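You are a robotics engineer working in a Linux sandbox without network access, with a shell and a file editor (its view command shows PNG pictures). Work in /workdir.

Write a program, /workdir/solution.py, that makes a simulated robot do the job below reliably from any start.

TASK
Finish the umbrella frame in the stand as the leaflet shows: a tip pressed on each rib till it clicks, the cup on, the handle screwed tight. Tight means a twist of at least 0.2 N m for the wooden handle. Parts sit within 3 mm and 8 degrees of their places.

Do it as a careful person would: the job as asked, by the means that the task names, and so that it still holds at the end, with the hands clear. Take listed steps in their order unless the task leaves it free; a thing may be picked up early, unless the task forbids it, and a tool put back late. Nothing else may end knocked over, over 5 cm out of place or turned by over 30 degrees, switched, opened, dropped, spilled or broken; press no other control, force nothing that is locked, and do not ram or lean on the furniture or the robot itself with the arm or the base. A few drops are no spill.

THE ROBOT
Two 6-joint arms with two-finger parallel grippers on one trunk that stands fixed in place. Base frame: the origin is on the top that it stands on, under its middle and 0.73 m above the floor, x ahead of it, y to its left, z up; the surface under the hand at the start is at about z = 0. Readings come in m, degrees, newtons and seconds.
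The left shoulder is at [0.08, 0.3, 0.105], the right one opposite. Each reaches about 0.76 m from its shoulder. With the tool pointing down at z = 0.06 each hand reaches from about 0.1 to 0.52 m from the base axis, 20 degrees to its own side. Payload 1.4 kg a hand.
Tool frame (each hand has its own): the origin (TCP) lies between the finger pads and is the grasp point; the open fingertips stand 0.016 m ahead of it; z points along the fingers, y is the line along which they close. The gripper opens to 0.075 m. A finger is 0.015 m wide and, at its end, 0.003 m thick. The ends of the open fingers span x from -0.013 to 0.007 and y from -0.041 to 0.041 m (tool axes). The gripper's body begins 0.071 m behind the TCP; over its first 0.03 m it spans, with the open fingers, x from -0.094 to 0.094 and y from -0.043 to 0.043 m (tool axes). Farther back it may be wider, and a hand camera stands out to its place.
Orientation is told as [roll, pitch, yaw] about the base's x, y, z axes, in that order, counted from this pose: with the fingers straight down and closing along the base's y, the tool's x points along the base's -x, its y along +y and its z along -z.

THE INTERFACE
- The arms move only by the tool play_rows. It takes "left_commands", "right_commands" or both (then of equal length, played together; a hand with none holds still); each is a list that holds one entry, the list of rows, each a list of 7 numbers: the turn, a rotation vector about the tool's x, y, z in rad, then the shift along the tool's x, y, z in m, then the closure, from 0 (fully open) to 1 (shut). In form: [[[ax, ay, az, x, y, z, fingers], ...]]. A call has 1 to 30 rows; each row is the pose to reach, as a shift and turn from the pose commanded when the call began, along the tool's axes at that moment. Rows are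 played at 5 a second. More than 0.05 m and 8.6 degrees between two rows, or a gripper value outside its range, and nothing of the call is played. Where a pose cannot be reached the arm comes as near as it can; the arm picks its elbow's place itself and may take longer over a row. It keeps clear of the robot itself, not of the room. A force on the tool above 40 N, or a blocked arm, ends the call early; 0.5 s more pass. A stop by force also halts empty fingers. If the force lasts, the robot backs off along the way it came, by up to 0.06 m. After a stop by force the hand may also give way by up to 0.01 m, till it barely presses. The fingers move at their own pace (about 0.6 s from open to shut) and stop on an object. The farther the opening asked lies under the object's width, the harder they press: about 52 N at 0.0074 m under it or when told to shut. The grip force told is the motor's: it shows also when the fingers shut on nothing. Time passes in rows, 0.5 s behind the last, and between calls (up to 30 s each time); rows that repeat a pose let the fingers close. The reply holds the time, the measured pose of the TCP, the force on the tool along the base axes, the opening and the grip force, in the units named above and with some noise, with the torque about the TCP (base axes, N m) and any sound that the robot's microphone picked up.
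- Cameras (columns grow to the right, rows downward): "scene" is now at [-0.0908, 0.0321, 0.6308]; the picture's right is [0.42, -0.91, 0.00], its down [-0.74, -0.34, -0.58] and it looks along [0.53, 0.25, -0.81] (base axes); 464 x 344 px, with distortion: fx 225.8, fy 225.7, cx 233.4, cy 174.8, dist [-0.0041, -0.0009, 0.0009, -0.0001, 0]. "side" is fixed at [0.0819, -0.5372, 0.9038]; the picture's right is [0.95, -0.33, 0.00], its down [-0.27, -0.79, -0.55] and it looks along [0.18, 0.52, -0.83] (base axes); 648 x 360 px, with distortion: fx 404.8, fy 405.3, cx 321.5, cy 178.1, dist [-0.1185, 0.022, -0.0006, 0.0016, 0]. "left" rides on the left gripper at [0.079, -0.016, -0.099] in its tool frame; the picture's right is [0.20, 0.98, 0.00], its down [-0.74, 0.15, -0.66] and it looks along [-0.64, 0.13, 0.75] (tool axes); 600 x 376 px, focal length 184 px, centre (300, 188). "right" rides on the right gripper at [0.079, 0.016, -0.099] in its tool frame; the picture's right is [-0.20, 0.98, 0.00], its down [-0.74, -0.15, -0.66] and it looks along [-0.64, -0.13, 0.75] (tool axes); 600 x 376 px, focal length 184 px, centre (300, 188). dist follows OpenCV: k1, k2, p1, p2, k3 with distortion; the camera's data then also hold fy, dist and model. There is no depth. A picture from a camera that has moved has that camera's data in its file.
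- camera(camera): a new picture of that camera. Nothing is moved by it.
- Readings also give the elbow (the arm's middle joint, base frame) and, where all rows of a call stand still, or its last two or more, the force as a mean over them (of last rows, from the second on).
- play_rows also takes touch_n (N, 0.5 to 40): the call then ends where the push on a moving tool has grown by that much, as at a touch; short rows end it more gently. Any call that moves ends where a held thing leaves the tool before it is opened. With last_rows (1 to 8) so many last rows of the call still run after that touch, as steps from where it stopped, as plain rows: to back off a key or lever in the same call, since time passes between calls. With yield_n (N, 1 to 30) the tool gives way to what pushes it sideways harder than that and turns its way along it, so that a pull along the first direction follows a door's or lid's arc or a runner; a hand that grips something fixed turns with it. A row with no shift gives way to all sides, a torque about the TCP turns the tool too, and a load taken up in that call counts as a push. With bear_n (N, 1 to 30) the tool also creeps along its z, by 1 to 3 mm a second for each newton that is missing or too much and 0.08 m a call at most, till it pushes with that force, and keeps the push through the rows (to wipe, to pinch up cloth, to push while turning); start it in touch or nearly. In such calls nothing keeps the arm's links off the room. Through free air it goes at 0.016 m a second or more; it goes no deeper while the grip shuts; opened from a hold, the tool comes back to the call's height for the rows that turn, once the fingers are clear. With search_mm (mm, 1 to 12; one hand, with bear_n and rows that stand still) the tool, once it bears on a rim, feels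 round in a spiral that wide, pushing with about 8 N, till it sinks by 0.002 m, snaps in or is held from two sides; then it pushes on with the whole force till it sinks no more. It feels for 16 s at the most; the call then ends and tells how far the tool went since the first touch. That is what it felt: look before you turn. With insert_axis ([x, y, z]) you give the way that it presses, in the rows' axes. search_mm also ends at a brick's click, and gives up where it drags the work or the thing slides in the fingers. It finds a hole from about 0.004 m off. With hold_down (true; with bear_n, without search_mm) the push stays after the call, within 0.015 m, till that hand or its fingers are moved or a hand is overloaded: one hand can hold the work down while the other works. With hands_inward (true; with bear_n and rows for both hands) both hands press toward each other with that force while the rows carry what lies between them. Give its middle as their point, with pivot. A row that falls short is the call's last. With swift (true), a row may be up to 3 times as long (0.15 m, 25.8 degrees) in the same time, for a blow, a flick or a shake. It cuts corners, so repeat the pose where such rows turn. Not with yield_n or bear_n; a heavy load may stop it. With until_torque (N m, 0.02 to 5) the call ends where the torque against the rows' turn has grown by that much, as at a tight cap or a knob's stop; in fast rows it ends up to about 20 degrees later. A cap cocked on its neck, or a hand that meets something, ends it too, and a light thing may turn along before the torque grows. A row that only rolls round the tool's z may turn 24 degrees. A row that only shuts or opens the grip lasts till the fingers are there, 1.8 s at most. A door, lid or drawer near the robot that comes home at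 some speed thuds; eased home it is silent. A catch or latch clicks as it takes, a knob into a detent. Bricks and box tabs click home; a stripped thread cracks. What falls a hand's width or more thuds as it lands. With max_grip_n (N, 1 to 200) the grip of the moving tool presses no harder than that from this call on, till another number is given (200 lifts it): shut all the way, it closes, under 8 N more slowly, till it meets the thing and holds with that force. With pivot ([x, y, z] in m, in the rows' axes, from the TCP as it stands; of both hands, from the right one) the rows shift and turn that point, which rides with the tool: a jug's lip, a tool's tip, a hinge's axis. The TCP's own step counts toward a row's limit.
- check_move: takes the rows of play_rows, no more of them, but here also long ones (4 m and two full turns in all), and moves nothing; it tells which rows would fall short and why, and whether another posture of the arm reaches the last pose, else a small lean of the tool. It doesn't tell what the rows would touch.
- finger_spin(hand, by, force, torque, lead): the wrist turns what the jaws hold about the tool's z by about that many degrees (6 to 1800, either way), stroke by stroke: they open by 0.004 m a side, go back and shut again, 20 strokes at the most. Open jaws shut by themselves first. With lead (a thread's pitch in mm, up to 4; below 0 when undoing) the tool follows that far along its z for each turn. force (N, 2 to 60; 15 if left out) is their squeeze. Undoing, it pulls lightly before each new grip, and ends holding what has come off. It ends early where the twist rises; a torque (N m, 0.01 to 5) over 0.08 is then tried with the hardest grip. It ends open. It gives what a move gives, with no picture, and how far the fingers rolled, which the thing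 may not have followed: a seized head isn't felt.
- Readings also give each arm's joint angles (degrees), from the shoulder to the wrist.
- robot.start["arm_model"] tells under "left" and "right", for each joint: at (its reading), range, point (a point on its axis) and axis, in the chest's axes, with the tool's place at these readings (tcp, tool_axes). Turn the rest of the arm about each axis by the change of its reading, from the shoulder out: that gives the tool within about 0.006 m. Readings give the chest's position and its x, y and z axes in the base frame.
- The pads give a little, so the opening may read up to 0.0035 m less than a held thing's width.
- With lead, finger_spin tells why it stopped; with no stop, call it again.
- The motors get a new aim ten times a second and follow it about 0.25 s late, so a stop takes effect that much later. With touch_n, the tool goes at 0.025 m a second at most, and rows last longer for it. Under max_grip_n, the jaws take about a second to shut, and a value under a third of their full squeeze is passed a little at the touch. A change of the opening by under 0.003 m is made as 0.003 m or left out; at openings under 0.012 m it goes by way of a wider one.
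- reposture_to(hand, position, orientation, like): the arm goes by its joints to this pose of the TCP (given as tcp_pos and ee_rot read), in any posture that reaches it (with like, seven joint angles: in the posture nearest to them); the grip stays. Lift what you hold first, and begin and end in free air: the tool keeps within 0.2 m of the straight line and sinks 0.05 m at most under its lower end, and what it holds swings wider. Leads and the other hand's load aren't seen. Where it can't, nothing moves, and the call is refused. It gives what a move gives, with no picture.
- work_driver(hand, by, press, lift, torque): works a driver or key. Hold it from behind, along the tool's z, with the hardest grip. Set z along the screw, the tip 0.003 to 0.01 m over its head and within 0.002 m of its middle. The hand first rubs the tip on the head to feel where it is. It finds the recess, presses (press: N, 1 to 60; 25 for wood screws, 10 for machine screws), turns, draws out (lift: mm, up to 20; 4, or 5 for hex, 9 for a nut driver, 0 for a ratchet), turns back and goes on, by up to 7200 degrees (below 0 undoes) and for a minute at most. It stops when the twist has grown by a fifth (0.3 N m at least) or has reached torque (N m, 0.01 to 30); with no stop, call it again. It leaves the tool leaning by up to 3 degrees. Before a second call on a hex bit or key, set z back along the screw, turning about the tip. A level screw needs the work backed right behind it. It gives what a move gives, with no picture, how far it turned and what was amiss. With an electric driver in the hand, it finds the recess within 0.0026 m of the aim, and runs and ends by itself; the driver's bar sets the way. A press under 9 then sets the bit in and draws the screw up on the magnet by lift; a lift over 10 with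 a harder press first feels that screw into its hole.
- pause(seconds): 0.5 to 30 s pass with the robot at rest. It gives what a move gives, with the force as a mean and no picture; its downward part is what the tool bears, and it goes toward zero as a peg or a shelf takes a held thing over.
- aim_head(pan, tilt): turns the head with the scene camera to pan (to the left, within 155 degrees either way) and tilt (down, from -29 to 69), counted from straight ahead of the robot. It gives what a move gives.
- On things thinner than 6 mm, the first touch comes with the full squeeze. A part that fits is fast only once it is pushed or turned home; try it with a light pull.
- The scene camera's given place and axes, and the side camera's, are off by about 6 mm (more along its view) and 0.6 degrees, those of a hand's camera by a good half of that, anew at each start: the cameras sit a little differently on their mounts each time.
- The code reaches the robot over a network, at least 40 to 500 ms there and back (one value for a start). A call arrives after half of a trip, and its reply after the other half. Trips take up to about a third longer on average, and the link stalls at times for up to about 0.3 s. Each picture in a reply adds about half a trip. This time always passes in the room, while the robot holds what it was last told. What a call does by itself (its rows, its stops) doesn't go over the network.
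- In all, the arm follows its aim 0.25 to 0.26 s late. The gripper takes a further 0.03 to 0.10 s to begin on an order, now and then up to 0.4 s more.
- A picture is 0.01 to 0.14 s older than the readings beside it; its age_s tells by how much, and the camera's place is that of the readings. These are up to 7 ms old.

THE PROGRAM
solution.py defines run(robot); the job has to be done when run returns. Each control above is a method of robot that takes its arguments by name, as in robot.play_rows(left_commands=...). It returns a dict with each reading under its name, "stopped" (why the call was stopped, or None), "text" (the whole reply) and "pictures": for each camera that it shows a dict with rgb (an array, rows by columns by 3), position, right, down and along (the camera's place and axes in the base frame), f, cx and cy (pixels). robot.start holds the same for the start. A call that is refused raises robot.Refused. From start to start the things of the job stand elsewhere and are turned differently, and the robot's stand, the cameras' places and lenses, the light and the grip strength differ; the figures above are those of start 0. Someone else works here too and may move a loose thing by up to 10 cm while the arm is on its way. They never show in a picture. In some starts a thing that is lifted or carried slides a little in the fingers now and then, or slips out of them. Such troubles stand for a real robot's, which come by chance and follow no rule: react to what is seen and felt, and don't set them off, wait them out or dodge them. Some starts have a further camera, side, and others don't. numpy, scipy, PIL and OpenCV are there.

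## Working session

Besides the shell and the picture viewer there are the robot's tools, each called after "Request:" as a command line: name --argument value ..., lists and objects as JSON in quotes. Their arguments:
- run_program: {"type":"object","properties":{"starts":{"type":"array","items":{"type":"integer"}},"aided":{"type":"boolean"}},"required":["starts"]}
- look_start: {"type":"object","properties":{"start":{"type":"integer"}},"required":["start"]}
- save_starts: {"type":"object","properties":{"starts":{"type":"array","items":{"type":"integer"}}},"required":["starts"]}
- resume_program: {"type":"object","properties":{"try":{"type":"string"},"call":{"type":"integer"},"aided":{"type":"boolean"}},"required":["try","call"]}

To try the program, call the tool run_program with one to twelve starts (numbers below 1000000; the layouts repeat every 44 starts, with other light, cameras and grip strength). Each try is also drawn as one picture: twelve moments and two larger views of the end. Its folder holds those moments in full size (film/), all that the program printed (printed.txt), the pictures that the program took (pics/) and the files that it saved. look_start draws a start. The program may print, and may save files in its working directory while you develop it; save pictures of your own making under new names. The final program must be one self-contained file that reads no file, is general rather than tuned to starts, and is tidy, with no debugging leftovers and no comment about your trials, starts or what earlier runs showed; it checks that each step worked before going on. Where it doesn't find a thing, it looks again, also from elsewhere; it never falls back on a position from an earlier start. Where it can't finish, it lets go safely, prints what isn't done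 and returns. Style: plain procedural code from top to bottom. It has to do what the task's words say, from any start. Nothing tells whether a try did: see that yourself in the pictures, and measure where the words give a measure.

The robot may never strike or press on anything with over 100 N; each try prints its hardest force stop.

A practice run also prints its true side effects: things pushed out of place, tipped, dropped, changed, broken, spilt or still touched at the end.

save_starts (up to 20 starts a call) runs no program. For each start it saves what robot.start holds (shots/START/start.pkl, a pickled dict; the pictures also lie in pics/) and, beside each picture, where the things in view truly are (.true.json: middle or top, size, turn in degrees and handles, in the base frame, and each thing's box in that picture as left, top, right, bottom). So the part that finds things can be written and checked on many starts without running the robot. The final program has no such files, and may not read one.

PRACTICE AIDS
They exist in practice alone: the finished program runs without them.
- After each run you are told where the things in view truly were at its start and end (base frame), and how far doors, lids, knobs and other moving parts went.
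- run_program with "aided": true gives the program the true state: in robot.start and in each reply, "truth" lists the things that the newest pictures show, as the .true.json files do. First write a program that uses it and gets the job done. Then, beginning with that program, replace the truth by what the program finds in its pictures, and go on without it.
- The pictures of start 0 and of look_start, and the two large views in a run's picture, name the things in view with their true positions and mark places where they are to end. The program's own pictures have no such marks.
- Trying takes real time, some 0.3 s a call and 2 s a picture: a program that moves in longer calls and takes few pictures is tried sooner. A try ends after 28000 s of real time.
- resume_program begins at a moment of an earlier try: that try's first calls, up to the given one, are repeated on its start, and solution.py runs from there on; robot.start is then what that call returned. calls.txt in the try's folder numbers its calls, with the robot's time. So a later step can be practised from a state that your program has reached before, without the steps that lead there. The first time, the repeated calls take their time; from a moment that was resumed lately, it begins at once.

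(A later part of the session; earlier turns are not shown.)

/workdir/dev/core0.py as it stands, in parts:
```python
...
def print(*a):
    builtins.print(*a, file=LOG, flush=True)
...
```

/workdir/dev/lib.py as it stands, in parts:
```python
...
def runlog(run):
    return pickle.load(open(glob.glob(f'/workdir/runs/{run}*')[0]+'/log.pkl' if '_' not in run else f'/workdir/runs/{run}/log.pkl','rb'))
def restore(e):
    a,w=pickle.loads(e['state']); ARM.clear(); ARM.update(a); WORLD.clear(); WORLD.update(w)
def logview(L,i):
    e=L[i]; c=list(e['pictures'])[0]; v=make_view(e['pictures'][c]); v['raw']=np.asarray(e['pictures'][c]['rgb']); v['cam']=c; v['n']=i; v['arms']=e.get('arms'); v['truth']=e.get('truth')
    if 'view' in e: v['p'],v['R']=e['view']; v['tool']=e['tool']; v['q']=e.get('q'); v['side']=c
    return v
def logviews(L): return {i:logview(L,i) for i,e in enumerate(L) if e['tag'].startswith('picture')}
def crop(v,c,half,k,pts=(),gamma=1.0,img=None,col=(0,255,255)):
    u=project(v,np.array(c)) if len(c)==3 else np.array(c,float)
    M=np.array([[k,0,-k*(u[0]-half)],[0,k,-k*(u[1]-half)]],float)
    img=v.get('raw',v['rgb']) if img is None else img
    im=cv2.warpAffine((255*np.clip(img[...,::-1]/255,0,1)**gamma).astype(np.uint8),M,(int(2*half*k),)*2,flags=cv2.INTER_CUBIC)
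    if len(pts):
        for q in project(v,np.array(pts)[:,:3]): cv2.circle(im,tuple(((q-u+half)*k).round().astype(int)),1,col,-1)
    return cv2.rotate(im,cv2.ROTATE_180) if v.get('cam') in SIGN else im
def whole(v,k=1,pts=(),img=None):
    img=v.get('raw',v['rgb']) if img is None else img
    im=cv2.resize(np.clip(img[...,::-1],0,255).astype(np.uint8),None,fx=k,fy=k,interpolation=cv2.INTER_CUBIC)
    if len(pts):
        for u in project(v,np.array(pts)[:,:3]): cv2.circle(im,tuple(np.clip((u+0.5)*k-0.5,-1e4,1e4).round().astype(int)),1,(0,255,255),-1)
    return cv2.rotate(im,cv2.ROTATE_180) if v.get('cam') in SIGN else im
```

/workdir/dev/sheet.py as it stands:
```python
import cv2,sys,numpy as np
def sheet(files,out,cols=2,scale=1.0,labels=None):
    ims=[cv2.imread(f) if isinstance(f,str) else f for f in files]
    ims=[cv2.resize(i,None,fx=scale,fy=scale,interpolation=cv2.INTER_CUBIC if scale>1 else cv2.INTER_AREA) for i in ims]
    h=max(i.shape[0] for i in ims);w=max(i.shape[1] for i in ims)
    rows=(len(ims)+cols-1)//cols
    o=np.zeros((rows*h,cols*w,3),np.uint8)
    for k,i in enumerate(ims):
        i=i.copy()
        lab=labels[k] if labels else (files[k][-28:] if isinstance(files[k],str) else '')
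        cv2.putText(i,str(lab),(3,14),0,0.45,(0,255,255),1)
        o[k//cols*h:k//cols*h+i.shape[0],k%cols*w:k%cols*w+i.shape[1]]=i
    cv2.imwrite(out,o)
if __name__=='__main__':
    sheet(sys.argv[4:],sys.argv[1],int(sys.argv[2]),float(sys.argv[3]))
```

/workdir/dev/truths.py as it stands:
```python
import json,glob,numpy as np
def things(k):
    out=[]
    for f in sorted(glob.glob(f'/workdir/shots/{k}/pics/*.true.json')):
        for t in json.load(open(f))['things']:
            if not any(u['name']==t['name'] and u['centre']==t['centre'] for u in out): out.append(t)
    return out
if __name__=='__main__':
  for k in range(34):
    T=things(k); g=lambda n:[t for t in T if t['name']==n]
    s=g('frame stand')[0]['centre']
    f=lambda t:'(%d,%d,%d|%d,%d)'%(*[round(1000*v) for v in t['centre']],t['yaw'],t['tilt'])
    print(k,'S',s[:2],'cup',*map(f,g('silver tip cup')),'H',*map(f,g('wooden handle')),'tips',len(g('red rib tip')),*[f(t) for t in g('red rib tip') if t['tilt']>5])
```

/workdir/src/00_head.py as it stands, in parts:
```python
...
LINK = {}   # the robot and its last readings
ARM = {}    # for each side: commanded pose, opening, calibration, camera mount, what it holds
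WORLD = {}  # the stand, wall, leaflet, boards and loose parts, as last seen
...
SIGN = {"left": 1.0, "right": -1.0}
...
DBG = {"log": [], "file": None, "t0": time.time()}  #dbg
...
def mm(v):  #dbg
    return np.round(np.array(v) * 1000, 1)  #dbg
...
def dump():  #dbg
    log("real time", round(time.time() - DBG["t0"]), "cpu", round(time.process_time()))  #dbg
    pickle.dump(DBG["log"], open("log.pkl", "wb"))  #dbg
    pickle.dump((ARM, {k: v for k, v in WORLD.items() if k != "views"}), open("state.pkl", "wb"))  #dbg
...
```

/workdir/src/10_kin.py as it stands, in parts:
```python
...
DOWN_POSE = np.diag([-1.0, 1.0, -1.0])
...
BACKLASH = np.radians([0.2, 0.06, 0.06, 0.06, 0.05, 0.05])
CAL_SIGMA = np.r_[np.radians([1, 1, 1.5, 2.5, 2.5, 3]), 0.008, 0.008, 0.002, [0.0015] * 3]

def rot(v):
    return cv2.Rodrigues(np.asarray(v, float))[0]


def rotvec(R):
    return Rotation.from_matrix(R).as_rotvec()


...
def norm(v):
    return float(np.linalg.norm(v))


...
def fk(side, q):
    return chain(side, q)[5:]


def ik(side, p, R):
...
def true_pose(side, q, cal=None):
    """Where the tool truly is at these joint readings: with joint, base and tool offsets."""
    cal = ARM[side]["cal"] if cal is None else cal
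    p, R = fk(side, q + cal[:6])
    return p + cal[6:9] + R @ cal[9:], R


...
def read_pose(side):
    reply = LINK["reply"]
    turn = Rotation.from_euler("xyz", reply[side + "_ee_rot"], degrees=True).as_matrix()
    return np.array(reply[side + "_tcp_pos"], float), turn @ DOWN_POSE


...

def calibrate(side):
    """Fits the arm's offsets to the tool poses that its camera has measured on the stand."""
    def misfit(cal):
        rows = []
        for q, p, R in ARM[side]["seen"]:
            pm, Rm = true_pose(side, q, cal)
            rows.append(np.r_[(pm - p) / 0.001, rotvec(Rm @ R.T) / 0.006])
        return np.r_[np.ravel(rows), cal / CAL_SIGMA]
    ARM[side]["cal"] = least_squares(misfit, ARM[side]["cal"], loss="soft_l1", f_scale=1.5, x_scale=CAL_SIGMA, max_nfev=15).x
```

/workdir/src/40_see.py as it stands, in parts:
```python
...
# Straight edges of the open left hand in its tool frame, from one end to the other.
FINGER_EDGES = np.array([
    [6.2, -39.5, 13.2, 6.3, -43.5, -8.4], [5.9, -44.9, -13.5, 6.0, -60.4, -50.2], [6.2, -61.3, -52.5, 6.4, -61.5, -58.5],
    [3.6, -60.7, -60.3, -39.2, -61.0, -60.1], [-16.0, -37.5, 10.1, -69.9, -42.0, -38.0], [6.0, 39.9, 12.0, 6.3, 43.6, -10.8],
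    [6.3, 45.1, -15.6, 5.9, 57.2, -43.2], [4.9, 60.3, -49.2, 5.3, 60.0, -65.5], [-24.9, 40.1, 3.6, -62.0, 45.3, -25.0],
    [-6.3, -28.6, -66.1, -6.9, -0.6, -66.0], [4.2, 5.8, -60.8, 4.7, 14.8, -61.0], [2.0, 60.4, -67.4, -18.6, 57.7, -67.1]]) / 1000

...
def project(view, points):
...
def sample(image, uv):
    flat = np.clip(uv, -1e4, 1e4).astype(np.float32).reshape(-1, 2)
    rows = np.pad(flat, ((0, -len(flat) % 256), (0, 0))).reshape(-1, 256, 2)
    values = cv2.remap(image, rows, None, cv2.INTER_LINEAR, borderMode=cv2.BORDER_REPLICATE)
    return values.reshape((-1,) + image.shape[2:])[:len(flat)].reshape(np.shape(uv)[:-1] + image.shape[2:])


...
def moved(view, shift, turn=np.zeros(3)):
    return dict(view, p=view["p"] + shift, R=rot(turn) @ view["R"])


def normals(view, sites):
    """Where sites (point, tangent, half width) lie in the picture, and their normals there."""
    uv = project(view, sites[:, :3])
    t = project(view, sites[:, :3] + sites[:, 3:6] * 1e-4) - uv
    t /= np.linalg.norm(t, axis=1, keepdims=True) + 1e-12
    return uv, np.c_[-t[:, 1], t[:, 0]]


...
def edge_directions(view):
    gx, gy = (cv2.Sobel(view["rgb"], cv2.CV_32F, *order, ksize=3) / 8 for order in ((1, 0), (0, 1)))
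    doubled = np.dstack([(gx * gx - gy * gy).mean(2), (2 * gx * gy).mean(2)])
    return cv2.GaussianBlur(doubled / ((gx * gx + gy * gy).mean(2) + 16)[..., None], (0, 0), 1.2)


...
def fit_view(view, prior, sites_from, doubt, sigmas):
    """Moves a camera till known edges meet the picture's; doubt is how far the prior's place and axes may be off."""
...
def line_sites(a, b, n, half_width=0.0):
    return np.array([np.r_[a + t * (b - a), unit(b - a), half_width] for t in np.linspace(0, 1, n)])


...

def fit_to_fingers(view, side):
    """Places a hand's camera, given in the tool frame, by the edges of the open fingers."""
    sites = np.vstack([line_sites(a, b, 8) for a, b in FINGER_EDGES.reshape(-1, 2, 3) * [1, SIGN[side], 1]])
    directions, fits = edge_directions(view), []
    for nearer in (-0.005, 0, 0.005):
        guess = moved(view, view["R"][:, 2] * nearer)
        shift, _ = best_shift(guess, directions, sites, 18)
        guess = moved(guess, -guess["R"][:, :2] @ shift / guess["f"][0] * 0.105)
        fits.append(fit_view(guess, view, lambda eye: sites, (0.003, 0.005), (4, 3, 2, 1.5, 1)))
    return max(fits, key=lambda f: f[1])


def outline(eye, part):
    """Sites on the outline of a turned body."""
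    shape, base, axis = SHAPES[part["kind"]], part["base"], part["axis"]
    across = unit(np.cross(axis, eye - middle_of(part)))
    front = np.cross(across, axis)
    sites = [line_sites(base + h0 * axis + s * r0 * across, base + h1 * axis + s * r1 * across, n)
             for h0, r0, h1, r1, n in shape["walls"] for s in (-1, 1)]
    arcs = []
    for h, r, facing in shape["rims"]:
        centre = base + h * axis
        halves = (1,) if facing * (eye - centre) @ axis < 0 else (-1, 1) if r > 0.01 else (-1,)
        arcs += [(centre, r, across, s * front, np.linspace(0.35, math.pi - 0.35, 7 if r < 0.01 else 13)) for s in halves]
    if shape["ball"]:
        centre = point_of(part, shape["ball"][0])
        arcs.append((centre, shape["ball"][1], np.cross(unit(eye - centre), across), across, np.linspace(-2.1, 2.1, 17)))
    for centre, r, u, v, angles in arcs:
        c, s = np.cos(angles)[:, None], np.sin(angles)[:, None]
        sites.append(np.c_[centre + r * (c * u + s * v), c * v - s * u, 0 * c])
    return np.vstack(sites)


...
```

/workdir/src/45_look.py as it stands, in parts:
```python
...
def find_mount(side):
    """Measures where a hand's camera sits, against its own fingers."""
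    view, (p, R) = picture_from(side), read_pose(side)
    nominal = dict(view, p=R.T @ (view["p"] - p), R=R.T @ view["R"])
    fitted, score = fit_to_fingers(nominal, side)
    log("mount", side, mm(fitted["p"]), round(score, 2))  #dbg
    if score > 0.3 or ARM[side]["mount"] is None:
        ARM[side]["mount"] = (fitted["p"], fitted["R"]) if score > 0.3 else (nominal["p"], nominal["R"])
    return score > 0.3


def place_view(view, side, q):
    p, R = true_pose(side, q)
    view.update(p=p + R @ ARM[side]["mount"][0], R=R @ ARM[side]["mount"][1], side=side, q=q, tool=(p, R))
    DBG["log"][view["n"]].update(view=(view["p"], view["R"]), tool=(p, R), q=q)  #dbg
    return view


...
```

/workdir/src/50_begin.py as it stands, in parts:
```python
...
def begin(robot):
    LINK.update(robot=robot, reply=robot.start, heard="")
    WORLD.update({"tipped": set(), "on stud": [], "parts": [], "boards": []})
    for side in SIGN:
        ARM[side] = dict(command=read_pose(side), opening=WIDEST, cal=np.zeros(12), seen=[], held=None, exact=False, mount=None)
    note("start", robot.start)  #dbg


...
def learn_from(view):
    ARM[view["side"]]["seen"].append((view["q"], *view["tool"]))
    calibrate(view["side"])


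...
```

```bash
cd /workdir; cat > dev/u3.py <<'E'
exec(open('/workdir/dev/lib.py').read())
runs=sorted(os.path.basename(d) for d in glob.glob('runs/018_*')+glob.glob('runs/019_*'))
D=[]
for run in runs:
    L=runlog(run); restore(L[-1])
    st=np.array([t['centre'] for t in L[0]['all'] if t['name']=='frame stand'][0])*[1,1,0]
    off=st-WORLD['stand']
    for side in SIGN: D.append((run,side,[(q,p+off,R) for q,p,R in ARM[side]['seen']]))
pickle.dump(D,open('dev/caldata.pkl','wb'))
def model(side,q,c):
    p,R=fk(side,q+c[:6]); R2=R@rot(c[12:15])
    return p+c[6:9]+R@c[9:12],R2
def fit(side,S,sig):
    def res(x):
        c=x*sig
        return np.r_[np.ravel([np.r_[(m[0]-p)/0.0007,rotvec(m[1]@R.T)/0.004] for q,p,R in S for m in [model(side,q,c)]]),x]
    r=least_squares(res,np.zeros(15)); return r.x*sig,r.fun[:-15].reshape(-1,6),r.cost
J=np.radians([1,1,1.5,2.5,2.5,3])
for name,sig in (('base',np.r_[J,.008,.008,.002,[.0015]*3,[1e-6]*3]),('toolrot',np.r_[J,[1e-6]*3,[.0015]*3,[.04]*3]),('tooltrans',np.r_[J,[1e-6]*3,[.01]*3,[1e-6]*3]),('both',np.r_[J,[1e-6]*3,[.01]*3,[.04]*3])):
    out=[fit(s,S,sig) for _,s,S in D]
    print(name,'cost',np.round(np.median([o[2] for o in out]),1),'rms',np.sqrt(np.mean(np.vstack([o[1] for o in out])**2,0))*([.7]*3+[.23]*3))
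    C=np.array([o[0] for o in out]); sc=np.r_[[57.3]*6,[1000]*6,[57.3]*3]
    print('  mean',np.round(C.mean(0)*sc,1));print('  std ',np.round(C.std(0)*sc,1))
for run,s,S in D:
    E=np.array([np.r_[(p-fk(s,q)[0])*1000,np.degrees(rotvec(fk(s,q)[1].T@R))] for q,p,R in S])
    print(run,s,np.round(E.mean(0),1),np.round(E.std(0),1))
E
python3 dev/u3.py
```

```text
base cost 11.7 rms [0.4664 0.4145 0.6815 0.1207 0.1345 0.2681]
  mean [ 0.1  0.2 -0.   0.4  0.5 -0.6 -1.8 -1.2  0.6  1.5  0.1 -1.9 -0.   0.   0. ]
  std  [0.3 0.2 0.5 1.8 1.4 2.8 8.2 2.8 0.8 1.2 0.5 1.3 0.  0.  0. ]
toolrot cost 17.4 rms [0.7788 0.6096 1.2609 0.1654 0.1984 0.2672]
  mean [ 0.3  0.2 -0.1  0.5  0.4 -0.  -0.  -0.   0.   1.7  0.2 -1.9 -0.   0.   0.2]
  std  [0.8 0.5 0.5 1.1 1.4 2.5 0.  0.  0.  2.6 0.7 1.4 0.6 0.3 0.8]
tooltrans cost 18.0 rms [0.938  0.8294 1.2024 0.215  0.241  0.3   ]
  mean [ 0.3  0.2 -0.1  0.4  0.6 -0.4 -0.  -0.  -0.   1.7 -0.  -2.7 -0.   0.   0. ]
  std  [0.9 0.6 0.7 1.1 1.4 3.  0.  0.  0.  3.7 1.8 2.4 0.  0.  0. ]
both cost 13.5 rms [0.8346 0.6724 1.1426 0.15   0.1848 0.2672]
  mean [ 0.3  0.2 -0.1  0.4  0.4 -0.2  0.  -0.  -0.   1.7  0.4 -2.6 -0.   0.   0.4]
  std  [0.8 0.5 0.8 1.  1.4 1.9 0.  0.  0.  3.5 1.4 2.2 0.6 0.2 1. ]
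018_start0 left [-2.   7.9 -4.9  0.6  1.8  0.8] [0.5 0.5 1.9 1.  0.5 0.5]
018_start0 right [-10.4   3.7   4.8  -0.2  -1.2   3.8] [1.6 2.3 1.3 0.6 0.3 0.6]
018_start2 left [-0.1  7.8 -7.3 -0.5  2.3  1.8] [0.6 0.6 1.9 1.1 0.5 0.7]
018_start2 right [-8.  -0.7  2.2 -0.7 -0.3  4.5] [0.9 2.4 1.1 0.2 0.4 0.2]
019_start1 left [ 2.7  1.1  2.3 -2.9 -0.4  3.8] [1.  0.7 1.6 0.4 1.7 0.4]
019_start1 right [-16.4   5.5   9.   -0.9  -2.9   5.9] [2.2 3.5 2.1 1.4 0.8 1.3]
019_start12 left [ 2.4  8.  -3.2 -1.8  2.   1.6] [1.  0.2 2.2 1.  1.2 0.6]
019_start12 right [  7.3 -16.6 -10.6   1.5   4.6  -0.9] [1.5 1.2 3.8 2.1 1.3 1.4]
019_start14 left [-5.9 -2.3  4.4 -1.  -1.2 -0.5] [1.7 1.7 0.8 0.4 0.7 0.5]
019_start14 right [  4.8 -10.8  -8.5   1.4   3.7  -3.3] [0.8 1.6 2.6 1.7 1.  0.9]
019_start17 left [-0.9  6.7 -2.  -1.   1.1 -0.1] [0.9 0.5 1.4 0.7 0.9 0.6]
019_start17 right [-4.8 -7.6 -6.6 -0.6  1.6  2.3] [0.5 1.1 1.6 0.7 0.4 0.6]
019_start21 left [-2.5  0.3  1.6 -1.  -0.1  2.6] [1.6 1.5 0.6 0.4 0.6 0.3]
019_start21 right [  4.6 -12.6 -12.2   0.3   4.1  -3.4] [1.2 1.7 3.  1.7 0.8 1.4]
019_start22 left [-1.1  1.7  0.1 -0.5  0.3  5.2] [1.4 0.4 0.6 0.3 0.3 0.2]
019_start22 right [-5.8 16.4  5.1  0.7 -3.1  2.2] [0.6 1.  3.9 1.3 0.6 0.9]
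019_start25 left [-6.1 -1.   1.4  1.3 -0.5  2.5] [2.2 0.7 1.4 0.4 1.  0.2]
019_start25 right [-2.6 -1.3  1.6  0.   0.2 -2.8] [1.7 0.6 0.4 0.2 0.1 0.3]
019_start28 left [-4.8 -5.1  3.1 -0.9 -1.9  0.2] [1.2 1.7 1.5 0.6 0.7 0.8]
019_start28 right [-4.5 -4.1 -0.3 -1.   0.7  0.2] [1.2 1.2 1.  0.5 0.4 0.3]
019_start29 left [ 0.2  1.3 -1.8 -1.4  0.3  5.2] [1.7 0.5 0.8 0.2 0.7 0.2]
019_start29 right [-6.4 -1.2  0.4 -0.4  0.5  2. ] [1.1 1.6 1.2 0.2 0.3 0.2]
019_start32 left [-6.3 -0.8  3.2  0.9 -0.8  0.3] [1.7 1.4 1.1 0.5 0.5 0.3]
019_start32 right [-3.  -5.4 -3.5  0.   2.   0.6] [0.5 0.8 1.7 0.9 0.4 0.6]
019_start4 left [ 2.6  8.  -5.4 -1.7  2.3  3.3] [1.  1.2 1.7 1.  0.9 0.6]
019_start4 right [-2.9  1.1  3.   0.4 -0.7 -4.4] [2.1 1.  0.3 0.3 0.3 0.3]
019_start9 left [ 0.4  5.8 -3.4 -2.3  1.7 -0.2] [1.  0.5 1.8 0.9 1.3 0.4]
019_start9 right [-7.   3.   7.3  0.4 -1.9  2.2] [1.1 2.7 0.9 0.8 0.5 0.9]
```

```bash
cd /workdir; cat > dev/u4.py <<'E'
exec(open('/workdir/dev/lib.py').read())
D=pickle.load(open('dev/caldata.pkl','rb'))
def model(side,q,c):
    p,R=fk(side,q+c[:6])
    return p+c[6:9]+R@c[9:12],R
def fit(side,S,sig):
    def res(x):
        c=x*sig
        return np.r_[np.ravel([np.r_[(m[0]-p)/0.0007,rotvec(m[1]@R.T)/0.004] for q,p,R in S for m in [model(side,q,c)]]),x]
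    r=least_squares(res,np.zeros(12)); return r.x*sig,r.fun[:-12].reshape(-1,6),r.cost
J=np.radians([1,1,1.5,2.5,2.5,3])
sig=np.r_[J,.015,.015,.005,[.0025]*3]
E=[];C=[]
for run,s,S in D:
    c,r,cost=fit(s,S,sig)
    q0=ik(s,np.array([0.398,SIGN[s]*0.294,0.12]),DOWN_POSE)
    e=model(s,q0,c)[0]-fk(s,q0)[0]; e2=fk(s,q0+c[:6])[0]+c[6:9]-fk(s,q0)[0]
    print(run,s,np.round(np.degrees(c[:6]),1),mm(c[6:9]),mm(c[9:]),'start err',mm(e),mm(e2),round(cost,1)); E.append(np.r_[e,e2]*1000);C.append(c)
print(np.mean(E,0),np.std(E,0))
E
python3 dev/u4.py
```

```text
018_start0 left [-0.1  0.1  0.7  1.4 -0.8 -0.8] [4.8 2.  1.2] [ 2.1 -0.2 -2. ] start err [-5.6  0.6  1.5] [-3.6  0.8 -0.6] 5.1
018_start0 right [-0.1  0.5 -0.5 -1.4 -0.3  3.8] [-11.2  -1.7   0.8] [ 1.5 -0.2 -3.1] start err [-4.5  1.3  1.9] [-3.   1.5 -1.2] 13.0
018_start2 left [ 0.2  0.3  0.   2.5  0.5 -1.4] [ 7.6 -0.8 -1.1] [ 2.3 -0.2 -2.3] start err [-5.   0.3  1.9] [-2.8  0.5 -0.5] 7.8
018_start2 right [-0.4  0.2  0.5 -1.  -1.1  4.2] [-5.5 -4.   3.1] [ 2.   0.8 -3.3] start err [-4.7  0.8  2.7] [-2.8 -0.2 -0.6] 7.7
019_start1 left [ 0.8 -0.  -0.4  0.1  3.8 -3.2] [-3.1 -5.3  0.8] [ 2.2 -0.2 -1. ] start err [-3.9  3.4  3.9] [-1.7  3.5  2.9] 9.6
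019_start1 right [-0.   0.2 -0.8 -2.9 -1.2  5.9] [-17.6  -6.9   0.1] [ 1.9  0.1 -3. ] start err [-4.   1.2  2.9] [-2.  1.  0.] 20.3
019_start12 left [ 0.7 -0.   0.4  1.9  2.4 -1.1] [ 7.6 -2.2  1.8] [ 2.2 -0.3 -2.1] start err [-4.1  1.4  4.4] [-2.   1.7  2.2] 4.6
019_start12 right [-0.1  0.1  1.2  4.   1.5 -0.9] [16.8  2.3  3.4] [ 2.7  0.8 -2.5] start err [-7.2 -2.6  5.3] [-4.7 -3.4  2.5] 16.2
019_start14 left [ 0.3  0.2 -0.9 -0.7  1.3  0.7] [-7.9 -2.5 -1.6] [ 2.2  0.2 -3.3] start err [-3.7 -0.7  3.1] [-1.4 -0.8 -0.1] 9.6
019_start14 right [-0.3  0.4  0.5  3.4  1.4 -3.6] [11.1  4.7  2.6] [ 2.2  0.4 -0.9] start err [-6.6 -3.5  3.1] [-4.5 -3.8  2.1] 21.4
019_start17 left [ 0.5  0.2 -0.2  1.5  1.5  0.5] [ 3.6  1.  -2. ] [ 0.9 -0.6 -3. ] start err [-2.6  1.8  1.9] [-1.8  2.4 -1.1] 6.7
019_start17 right [-0.3  0.7  0.6  0.7 -0.7  2. ] [-1.3 -4.5  1.7] [ 1.5  0.5 -2.1] start err [-7.7 -2.1 -1.2] [-6.2 -2.7 -3.4] 12.6
019_start21 left [ 0.2  0.1  0.8 -1.   1.2 -2.5] [-4.  -2.8  2.6] [ 2.1 -1.1 -4.1] start err [-4.7  0.4  2.7] [-2.6  1.5 -1.4] 16.7
019_start21 right [ 0.3  0.3  1.2  3.2  0.2 -3. ] [13.5 -0.4  1. ] [ 0.5  0.2 -1.6] start err [-4.9 -1.9 -0.3] [-4.6 -2.1 -1.9] 10.5
019_start22 left [-0.2  0.3 -0.1  0.3  0.4 -5.4] [-3.4 -3.9  0.6] [ 1.3 -0.4 -1.8] start err [-5.3  2.4  1.5] [-3.9  2.7 -0.3] 8.7
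019_start22 right [-0.2  0.4 -1.1 -2.7  0.4  2.1] [-18.5   1.6  -3.5] [-5.4 -1.9  3.2] start err [ 3.1 -1.1 -6.1] [-2.4  1.  -3.2] 12.7
019_start25 left [-0.7  0.3  0.3 -1.1 -2.  -3. ] [-6.7  0.8  1. ] [ 1.3 -0.2 -2.7] start err [-4.6  1.2  0.4] [-3.3  1.2 -2.3] 10.4
019_start25 right [-0.   0.5 -0.3 -0.1  0.  -2.8] [-3.9  0.6  0.9] [ 1.8  0.3 -3. ] start err [-4.2 -1.6  2.2] [-2.4 -1.8 -0.8] 9.7
019_start28 left [ 0.3  0.2 -0.7 -1.6  1.1  0.1] [-11.5  -2.5  -0.5] [2.  0.2 0.9] start err [-3.9 -0.8 -0.8] [-1.9 -1.   0.1] 13.9
019_start28 right [-0.   0.2 -0.7  1.2 -1.1  0.2] [ 2.3 -2.  -2.6] [ 1.1  1.4 -3.6] start err [-1.3  2.5  3.3] [-0.2  1.2 -0.3] 17.8
019_start29 left [-0.1  0.   0.5 -0.1  1.5 -5.3] [-4.2 -6.5  0.8] [ 2.9 -0.4 -2.2] start err [-8.2  2.1  1.3] [-5.3  2.3 -0.9] 7.8
019_start29 right [-0.2  0.5  0.2 -0.2 -0.7  1.8] [-3.5 -1.2  1.9] [ 1.9  0.3 -3.8] start err [-5.2  1.1  1.8] [-3.4  0.7 -2. ] 9.2
019_start32 left [-0.4  0.  -0.2 -0.9 -1.2 -0.6] [-5.7 -0.  -0.6] [ 1.9 -0.3 -3.7] start err [-3.3 -1.1  2.9] [-1.4 -0.9 -0.8] 6.6
019_start32 right [-0.2  0.4  0.5  1.4 -0.1  0.4] [ 3.8 -0.   2.7] [ 2.4  0.9 -2.6] start err [-6.1  0.3  3. ] [-3.9 -0.7  0.3] 8.8
019_start4 left [ 0.5  0.2  0.3  2.   2.1 -2.9] [ 5.5 -3.   2.1] [ 2.6  0.  -0.8] start err [-6.7  2.5  2.6] [-4.1  2.4  1.7] 7.5
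019_start4 right [ 0.   0.   0.1 -1.   0.4 -4.4] [-6.   3.8  1.5] [ 2.3  0.3 -2.8] start err [-4.6 -0.4  2.9] [-2.2 -0.6  0.1] 7.4
019_start9 left [0.7 0.2 0.2 1.5 3.  0.8] [ 3.1 -3.2  1.5] [ 2.7  0.3 -1.7] start err [-6.5  1.   3.1] [-3.9  0.8  1.3] 10.9
019_start9 right [ 0.2 -0.1 -0.3 -1.9  0.5  2.4] [-9.1 -2.1  1. ] [ 1.5  1.  -2.8] start err [-1.5  0.8  3.9] [ 0.1 -0.3  1.1] 14.0
[-4.5705  0.318   1.9956 -2.9305  0.2434 -0.2465] [2.186  1.6736 2.1223 1.4378 1.8278 1.5873]
```

```bash
cd /workdir; cat > dev/u5.py <<'E'
exec(open('/workdir/dev/lib.py').read())
ims=[];labs=[]
for run,i in (('019_start28',3),('019_start22',8),('019_start21',8),('018_start0',3)):
    L=runlog(run); restore(L[i+1]); v=logview(L,i); side=v['cam']; LINK['reply']=L[i-1]
    p,R=read_pose(side); nom=dict(v,p=R.T@(v['p']-p),R=R.T@v['R'])
    f,s=fit_to_fingers(nom,side)
    sites=np.vstack([line_sites(a,b,8) for a,b in FINGER_EDGES.reshape(-1,2,3)*[1,SIGN[side],1]])
    tips=np.array([[x,y,0.016] for x in (0.006,-0.003) for y in (-0.0375,0.0375)])
    im=whole(f,2,np.vstack([sites[:,:3],tips])); ims.append(im[0:440,200:1000]);labs.append(f'{run} {s:.2f} {mm(f["p"])}')
sheet(ims,'dev/a.png',2,1,labs)
E
python3 dev/u5.py
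```

```text
(no output)
```

View /workdir/dev/a.png

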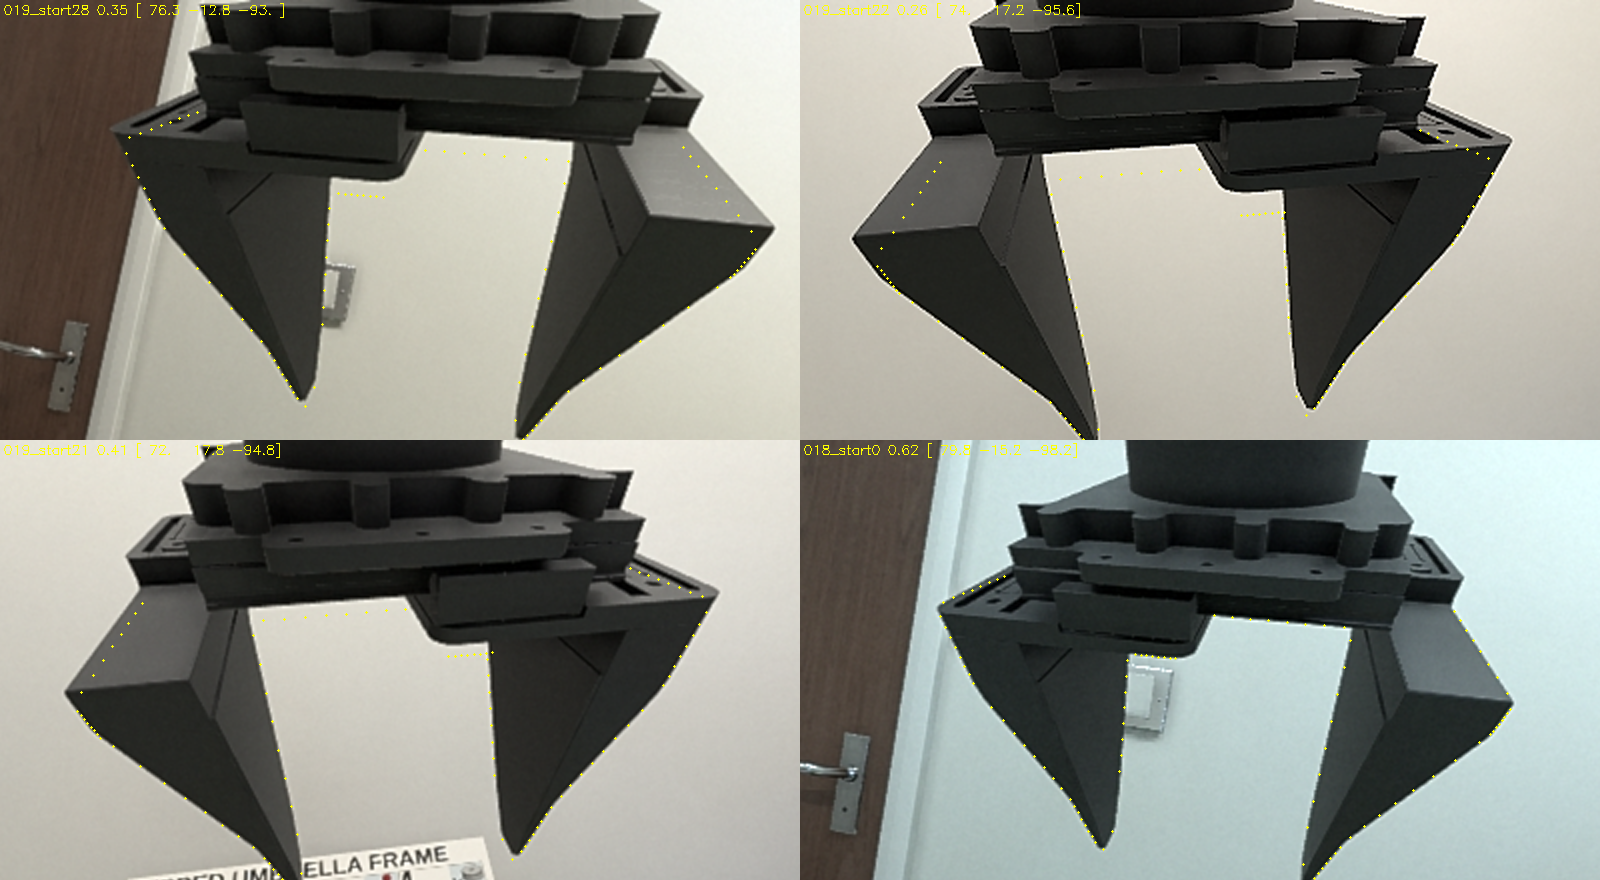

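```bash
cd /workdir; python3 - <<'E'
p='src/40_see.py'; t=open(p).read()
a=t.index('def fit_to_fingers'); b=t.index('def outline')
t=t[:a]+'''def fit_to_fingers(view, side):
    """Places a hand's camera, given in the tool frame, by the edges of the open fingers."""
    sites = np.vstack([line_sites(a, b, 8) for a, b in FINGER_EDGES.reshape(-1, 2, 3) * [1, SIGN[side], 1]])
    directions, n = cv2.GaussianBlur(edge_directions(view), (0, 0), 2.0), normals(view, sites)[1]
    shifts = np.array(list(itertools.product(np.arange(-0.014, 0.0141, 0.0014), repeat=3)))
    met = sample(directions, project(view, sites[:, :3] - shifts[:, None]))
    scores = (met * np.c_[n[:, 0] ** 2 - n[:, 1] ** 2, 2 * n[:, 0] * n[:, 1]]).sum((1, 2))
    fits = [fit_view(moved(view, shifts[i]), view, lambda eye: sites, (0.004, 0.006), (4, 3, 2, 1.5, 1)) for i in np.argsort(-scores)[:3]]
    return max(fits, key=lambda f: f[1])


'''+t[b:]
open(p,'w').write(t)
E
cat > dev/u5.py <<'E'
exec(open('/workdir/dev/lib.py').read())
P=[]
for d in sorted(glob.glob('runs/018_*')+glob.glob('runs/019_*')):
  run=os.path.basename(d); L=runlog(run)
  for i in (3,8):
    restore(L[i+1]); v=logview(L,i); side=v['cam']; LINK['reply']=L[i-1]
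    p,R=read_pose(side); nom=dict(v,p=R.T@(v['p']-p),R=R.T@v['R'])
    t=time.time();f,s=fit_to_fingers(nom,side)
    e=np.r_[(f['p']-nom['p'])*1000*[1,SIGN[side],1],np.degrees(rotvec(f['R']@nom['R'].T))*[SIGN[side],1,SIGN[side]]]
    print(run,side,round(s,2),mm(nom['p']),np.round(e,1),round(time.time()-t,2)); P.append(e)
print(np.mean(P,0),np.std(P,0))
E
python3 dev/u5.py
```

```text
018_start0 left 0.63 [ 79.1 -16.5 -99.5] [ 0.8  1.3  1.4  0.  -0.5 -0. ] 0.13
018_start0 right 0.6 [ 78.9  17.5 -98.7] [-3.   2.4  4.2 -0.1 -0.1 -0.1] 0.08
018_start2 left 0.58 [ 79.  -15.9 -99.6] [ 0.  -0.5  1.  -0.3  0.   0.2] 0.09
018_start2 right 0.55 [  80.6   15.8 -100.2] [ 3.4 -2.4  6.9  0.1 -0.1  0. ] 0.07
019_start1 left 0.59 [  79.4  -16.5 -100.1] [-5.  -1.   0.6 -0.  -0.3  0.1] 0.08
019_start1 right 0.66 [ 79.2  15.6 -98.9] [ 4.  -0.3 -3.7 -0.1  0.  -0. ] 0.08
019_start12 left 0.57 [ 79.3 -16.7 -99.8] [-7.   1.6  3.1 -0.2 -0.2 -0.1] 0.08
019_start12 right 0.61 [ 78.7  17.6 -98.4] [ 0.7  3.3  1.6 -0.1 -0.2 -0.1] 0.08
019_start14 left 0.57 [ 79.3 -16.4 -99.9] [-3.  -1.7  4.9  0.  -0.3  0.2] 0.08
019_start14 right 0.64 [ 79.5  17.4 -99.9] [ 0.   2.  -0.1 -0.1  0.3 -0.3] 0.08
019_start17 left 0.6 [ 78.8 -16.  -99.7] [-3.5  1.8  5.  -0.3 -0.3 -0.3] 0.07
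019_start17 right 0.59 [  80.4   16.3 -100.5] [-3.   1.7  7.2 -0.2 -0.  -0.2] 0.08
019_start21 left 0.57 [ 79.2 -16.5 -99.8] [ 0.5 -3.4 -1.  -0.4  0.   0.3] 0.07
019_start21 right 0.6 [ 78.9  15.4 -98.7] [-7.1 -2.5  6.5 -0.2 -0.1  0.1] 0.07
019_start22 left 0.55 [ 78.6 -16.3 -99.9] [ 1.2  1.1  5.5 -0.3 -0.  -0.2] 0.07
019_start22 right 0.58 [  80.4   18.1 -100.2] [-7.   1.2  9.7 -0.3 -0.3  0.1] 0.08
019_start25 left 0.61 [ 78.6 -16.1 -99.7] [ 4.6 -0.2 -3.   0.1 -0.2 -0.1] 0.08
019_start25 right 0.65 [ 78.8  15.1 -98.9] [ 4.1 -1.   1.1  0.1  0.   0.1] 0.07
019_start28 left 0.51 [  78.5  -16.5 -100. ] [-2.9  3.2 10.2 -0.   0.1 -0.4] 0.07
019_start28 right 0.58 [ 79.6  17.7 -99.3] [-3.5  4.3  4.1 -0.2 -0.  -0.3] 0.07
019_start29 left 0.52 [ 79.  -16.2 -99.9] [-2.4 -0.2  8.  -0.3 -0.  -0. ] 0.08
019_start29 right 0.64 [ 79.8  14.8 -99.8] [ 0.4 -3.1  0.3 -0.4  0.1  0.2] 0.08
019_start32 left 0.55 [  79.  -16. -100.] [ 1.8 -2.2  1.9 -0.1 -0.1  0.1] 0.07
019_start32 right 0.63 [ 78.9  16.4 -98.8] [ 4.7  0.5 -3.2 -0.4  0.1  0.1] 0.08
019_start4 left 0.53 [ 78.9 -16.4 -99.7] [-3.2 -0.9  8.6 -0.2  0.1  0.1] 0.08
019_start4 right 0.61 [ 80.1  14.9 -99.7] [-5.3 -0.7 -0.1 -0.1 -0.3 -0. ] 0.08
019_start9 left 0.58 [ 79.3 -16.4 -99.8] [ 0.6 -0.2  1.7 -0.2 -0.3 -0.2] 0.08
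019_start9 right 0.65 [  80.2   15.3 -100.3] [-4.7 -3.1  4.2 -0.3 -0.2  0.4] 0.08
[-1.2019  0.0349  3.0966 -0.1607 -0.0956 -0.013 ] [3.5406 2.044  3.7732 0.1483 0.1681 0.1861]
```

```bash
cd /workdir; cat > dev/u6.py <<'E'
exec(open('/workdir/dev/lib.py').read())
ims=[];labs=[]
for run,i in (('018_start0',3),('019_start1',8),('019_start28',3),('019_start25',3)):
    L=runlog(run); restore(L[i+1]); v=logview(L,i); side=v['cam']; LINK['reply']=L[i-1]
    p,R=read_pose(side); nom=dict(v,p=R.T@(v['p']-p),R=R.T@v['R'])
    f,s=fit_to_fingers(nom,side)
    for y in (-0.0375,0.0375):
        pts=np.array([[0.006,y,z] for z in (0.012,0.014,0.016,0.018,0.02)]+[[x,y,0.016] for x in (-0.003,-0.013)]+[[0.006,y*41/37.5,0.016]])
        ims.append(crop(f,np.array([0.003,y,0.014]),16,12,pts,gamma=0.5));labs.append(f'{run} {s:.2f} {y}')
sheet(ims,'dev/a.png',4,1,labs)
E
python3 dev/u6.py
```

```text
(no output)
```

View /workdir/dev/a.png

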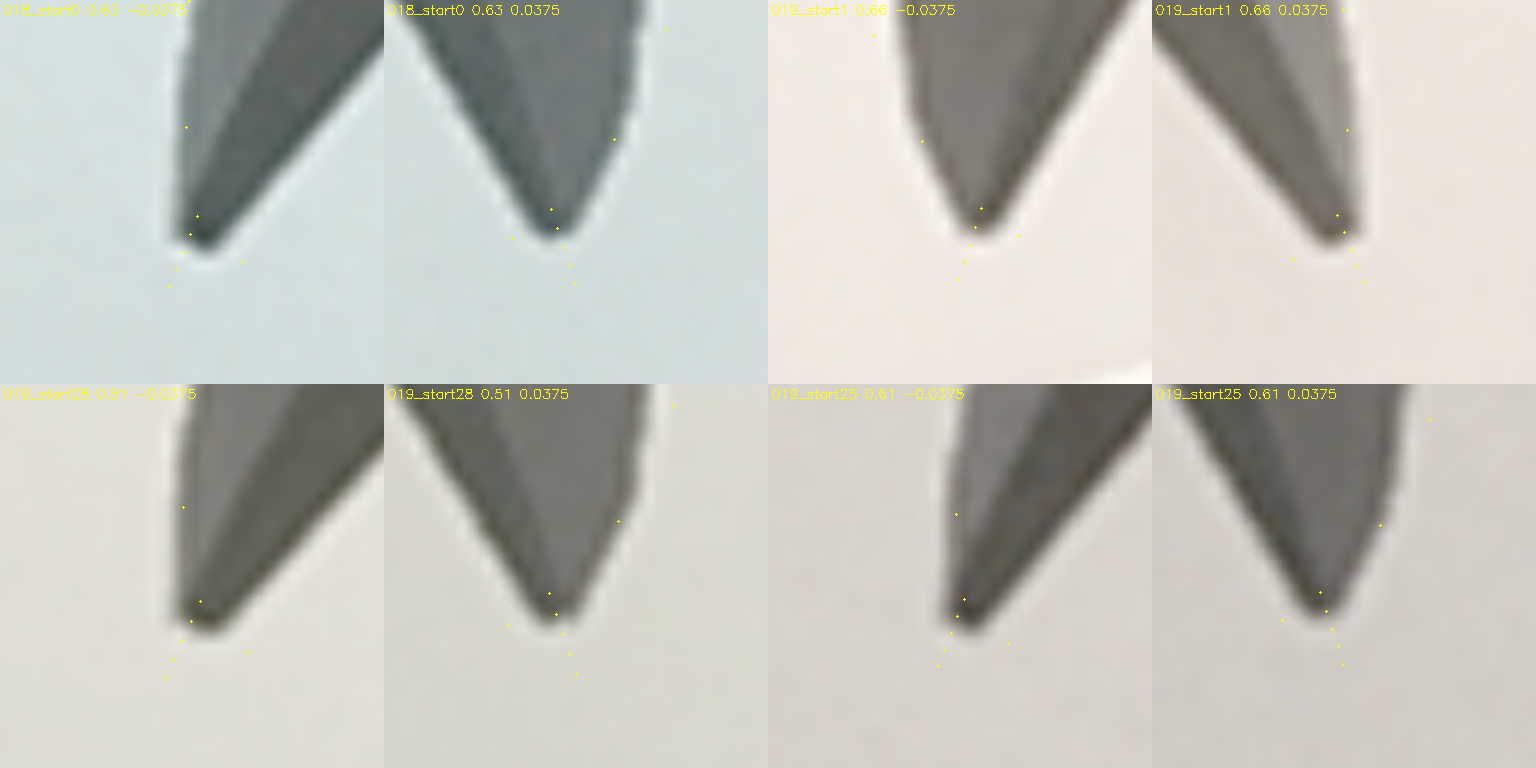

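```bash
cd /workdir; python3 - <<'E'
import re,numpy as np
p='src/40_see.py'; t=open(p).read()
a=t.index('FINGER_EDGES = np.array(['); b=t.index(']]) / 1000')+2
E=eval(t[a+len('FINGER_EDGES = np.array('):b]); E=np.round(np.array(E)+[1.2,0,-2.5]*2,1).tolist()
s='FINGER_EDGES = np.array([\n'+',\n'.join('    '+', '.join(str(r) for r in E[i:i+3]) for i in range(0,12,3))+']'
t=t[:a]+s+t[b:]
open(p,'w').write(t)
p='src/10_kin.py'; t=open(p).read()
a=t.index('def calibrate(side)')
t=t[:a]+'''def start_error(side, cal):
    return true_pose(side, ARM[side]["first"], cal)[0] - fk(side, ARM[side]["first"])[0]


def calibrate(side):
    """Fits the arm's offsets to the tool poses that its camera has measured; the readings are right at the start pose."""
    def misfit(cal):
        rows = []
        for q, p, R in ARM[side]["seen"][-14:]:
            pm, Rm = true_pose(side, q, cal)
            rows.append(np.r_[(pm - p) / 0.001, rotvec(Rm @ R.T) / 0.006])
        return np.r_[np.ravel(rows), cal / CAL_SIGMA, start_error(side, cal) / WORLD["doubt"]]
    ARM[side]["cal"] = least_squares(misfit, ARM[side]["cal"], loss="soft_l1", f_scale=1.5, x_scale=CAL_SIGMA, max_nfev=15).x
'''
t=t.replace('0.008, 0.008, 0.002, [0.0015] * 3]','0.02, 0.02, 0.005, [0.001] * 3]')
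open(p,'w').write(t)
p='src/50_begin.py'; t=open(p).read()
t=t.replace('"parts": [], "boards": []})','"parts": [], "boards": [], "doubt": np.array([0.012, 0.012, 0.002])})')
t=t.replace('held=None, exact=False, mount=None)','held=None, exact=False,\n                         mount=None, first=ik(side, *read_pose(side)))')
t+='''

def recentre(views):
    """Corrects the stand's place by what both arms say of it, and places the views anew."""
    shift = -np.mean([start_error(side, ARM[side]["cal"]) for side in SIGN], 0) * [1, 1, 0]
    WORLD.update(stand=WORLD["stand"] + shift, doubt=np.full(3, 0.002))
    for side, arm in ARM.items():
        arm["seen"] = [(q, p + shift, R) for q, p, R in arm["seen"]]
        calibrate(side)
    log("recentre", mm(shift), mm(WORLD["stand"]))  #dbg
    return [dict(moved(view, shift), arms=view["arms"] + np.r_[shift, 0]) for view in views]
'''
open(p,'w').write(t)
p='src/45_look.py'; t=open(p).read()
t=t.replace('''    if score > 0.3 or ARM[side]["mount"] is None:
        ARM[side]["mount"] = (fitted["p"], fitted["R"]) if score > 0.3 else (nominal["p"], nominal["R"])
    return score > 0.3''','''    if ARM[side]["mount"] is None or score > ARM[side]["mount"][2]:
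        ARM[side]["mount"] = (fitted["p"], fitted["R"], score)
    return score > 0.42''')
open(p,'w').write(t)
E
cat > dev/prep.py <<'E'
# re-derives mounts, calibration and view poses for the data set runs; saves dev/data/RUN.pkl
exec(open('/workdir/dev/lib.py').read())
os.makedirs('dev/data',exist_ok=True)
def log(*a): pass
for d in sorted(glob.glob('runs/018_*')+glob.glob('runs/019_*')):
    run=os.path.basename(d); L=runlog(run); V=logviews(L); restore(L[-1]); DBG['log']=L
    WORLD['doubt']=np.array([.012,.012,.002]); T=L[0]['all']
    for t in things(int(run.split('start')[1]))+[t for e in L[:50] for t in e.get('truth',[])]:
        if not any(u['name']==t['name'] and norm(np.array(u['centre'])-t['centre'])<0.004 for u in T): T.append(t)
    st=np.array([t['centre'] for t in T if t['name']=='frame stand'][0])*[1,1,0]
    LINK['reply']=L[0]
    for side in SIGN:
        ARM[side]['first']=ik(side,*read_pose(side)); ARM[side]['seen']=[]
    cal=[];close=[];scene=None;done=set()
    for i,v in V.items():
        side=v['cam']
        if side=='scene': scene=v; continue
        if 'view' not in L[i]:
            if side in done: continue
            done.add(side); LINK['reply']=L[i-1]; p,R=read_pose(side)
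            f,s=fit_to_fingers(dict(v,p=R.T@(v['p']-p),R=R.T@v['R']),side); ARM[side]['mount']=(f['p'],f['R'],s)
        elif 'score' in L[i]:
            R=v['R']@ARM[side]['mount'][1].T; v['tool']=(v['p']-R@ARM[side]['mount'][0],R); learn_from(v); cal.append(v)
        else:
            v['target']=L[i]['target']; close.append(v)
    s0=WORLD['stand'].copy(); cal=recentre(cal)
    for v in close:
        place_view(v,v['cam'],v['q']); v['target']=(v['target'][0],v['target'][1]-s0+st); v['width']=0.04
    print(run,mm(s0-st),mm(WORLD['stand']-st),[mm(ARM[s]['cal'][9:]) for s in SIGN])
    for v in cal+close+[scene]: v['rgb']=None
    pickle.dump(dict(ARM=dict(ARM),WORLD=dict(WORLD),T=T,st=st,cal=cal,close=close,scene=scene),open(f'dev/data/{run}.pkl','wb'))
E
cat >> dev/lib.py <<'E'
def data(run):
    D=pickle.load(open(f'/workdir/dev/data/{run}.pkl','rb')); ARM.clear(); ARM.update(D['ARM']); WORLD.clear(); WORLD.update(D['WORLD'])
    for v in D['cal']+D['close']+[D['scene']]: v['rgb']=cv2.GaussianBlur(v['raw'].astype(np.float32),(0,0),0.6)
    D['off']=WORLD['stand']-D['st']
    return D
RUNS=sorted((os.path.basename(f)[:-4] for f in glob.glob('/workdir/dev/data/*.pkl')),key=lambda r:int(r.split('start')[1]))
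NAMES={'tip':'red rib tip','cup':'silver tip cup','handle':'wooden handle'}
E
python3 dev/prep.py
```

```text
018_start0 [ 4.3 -1.3  0. ] [ 3.9 -0.8  0. ] [array([ 0.3, -0.1, -0.2]), array([ 0.3, -0.2, -0.4])]
018_start2 [2.3 7.1 0. ] [ 3.6 -0.2  0. ] [array([ 0.5, -0.1, -0.2]), array([ 0.4,  0.4, -0.6])]
019_start1 [7.4 3.6 0. ] [ 2.7 -2.   0. ] [array([ 0.3, -0.1,  0.1]), array([ 0.4,  0.1, -0.4])]
019_start12 [ 0.3 -2.1  0. ] [4.2 0.7 0. ] [array([ 0.4, -0.1, -0.2]), array([ 0.5,  0.5, -0.6])]
019_start14 [-14.7   2.2   0. ] [2.9 1.4 0. ] [array([ 0.6,  0.1, -0.5]), array([ 0.1,  0.3, -0.1])]
019_start17 [-6.2  8.4  0. ] [ 4.3 -0.1  0. ] [array([ 0.2, -0.2, -0.2]), array([ 0.5,  0.4, -0.7])]
019_start21 [ 7.3 -4.3  0. ] [4.7 0.3 0. ] [array([ 0.7, -0.5, -0.9]), array([ 0.2,  0.2, -0.5])]
019_start22 [1.5 3.2 0. ] [ 3.2 -0.4  0. ] [array([ 0.1, -0.3, -0.1]), array([ 0.6, -0.1, -0.7])]
019_start25 [-8.9 -7.9  0. ] [2.8 0.8 0. ] [array([ 0.3, -0.2, -0.3]), array([ 0.4,  0.2, -0.4])]
019_start28 [ 4.6 -0.3  0. ] [ 2.6 -0.4  0. ] [array([ 0.5, -0.1, -0.2]), array([ 0.1,  0.4, -0.2])]
019_start29 [0.8 7.5 0. ] [ 5.2 -1.2  0. ] [array([ 0.8, -0.3, -0.4]), array([ 0.6,  0.1, -0.6])]
019_start32 [-8.7 -5.1  0. ] [3.1 0.1 0. ] [array([ 0.4, -0.1, -0.4]), array([ 0.4,  0.5, -0.5])]
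019_start4 [-9.2  4.3  0. ] [ 3.5 -0.6  0. ] [array([ 0.4, -0.1, -0.1]), array([ 0.6,  0.2, -0.4])]
019_start9 [-3.6 -1.7  0. ] [ 2.5 -0.7  0. ] [array([ 0.4, -0. , -0.3]), array([ 0.2,  0.3, -0.2])]
```

```bash
cd /workdir; cat > dev/u7.py <<'E'
exec(open('/workdir/dev/lib.py').read())
ims=[];labs=[]
for run,k in (('018_start0',0),('019_start9',5),('019_start25',0),('019_start22',6),('019_start14',3),('019_start32',7)):
    D=data(run); v=D['cal'][k]; ims.append(whole(v,1.3));labs.append(run)
sheet(ims,'dev/a.png',2,1,labs)
E
python3 dev/u7.py
```

```text
(no output)
```

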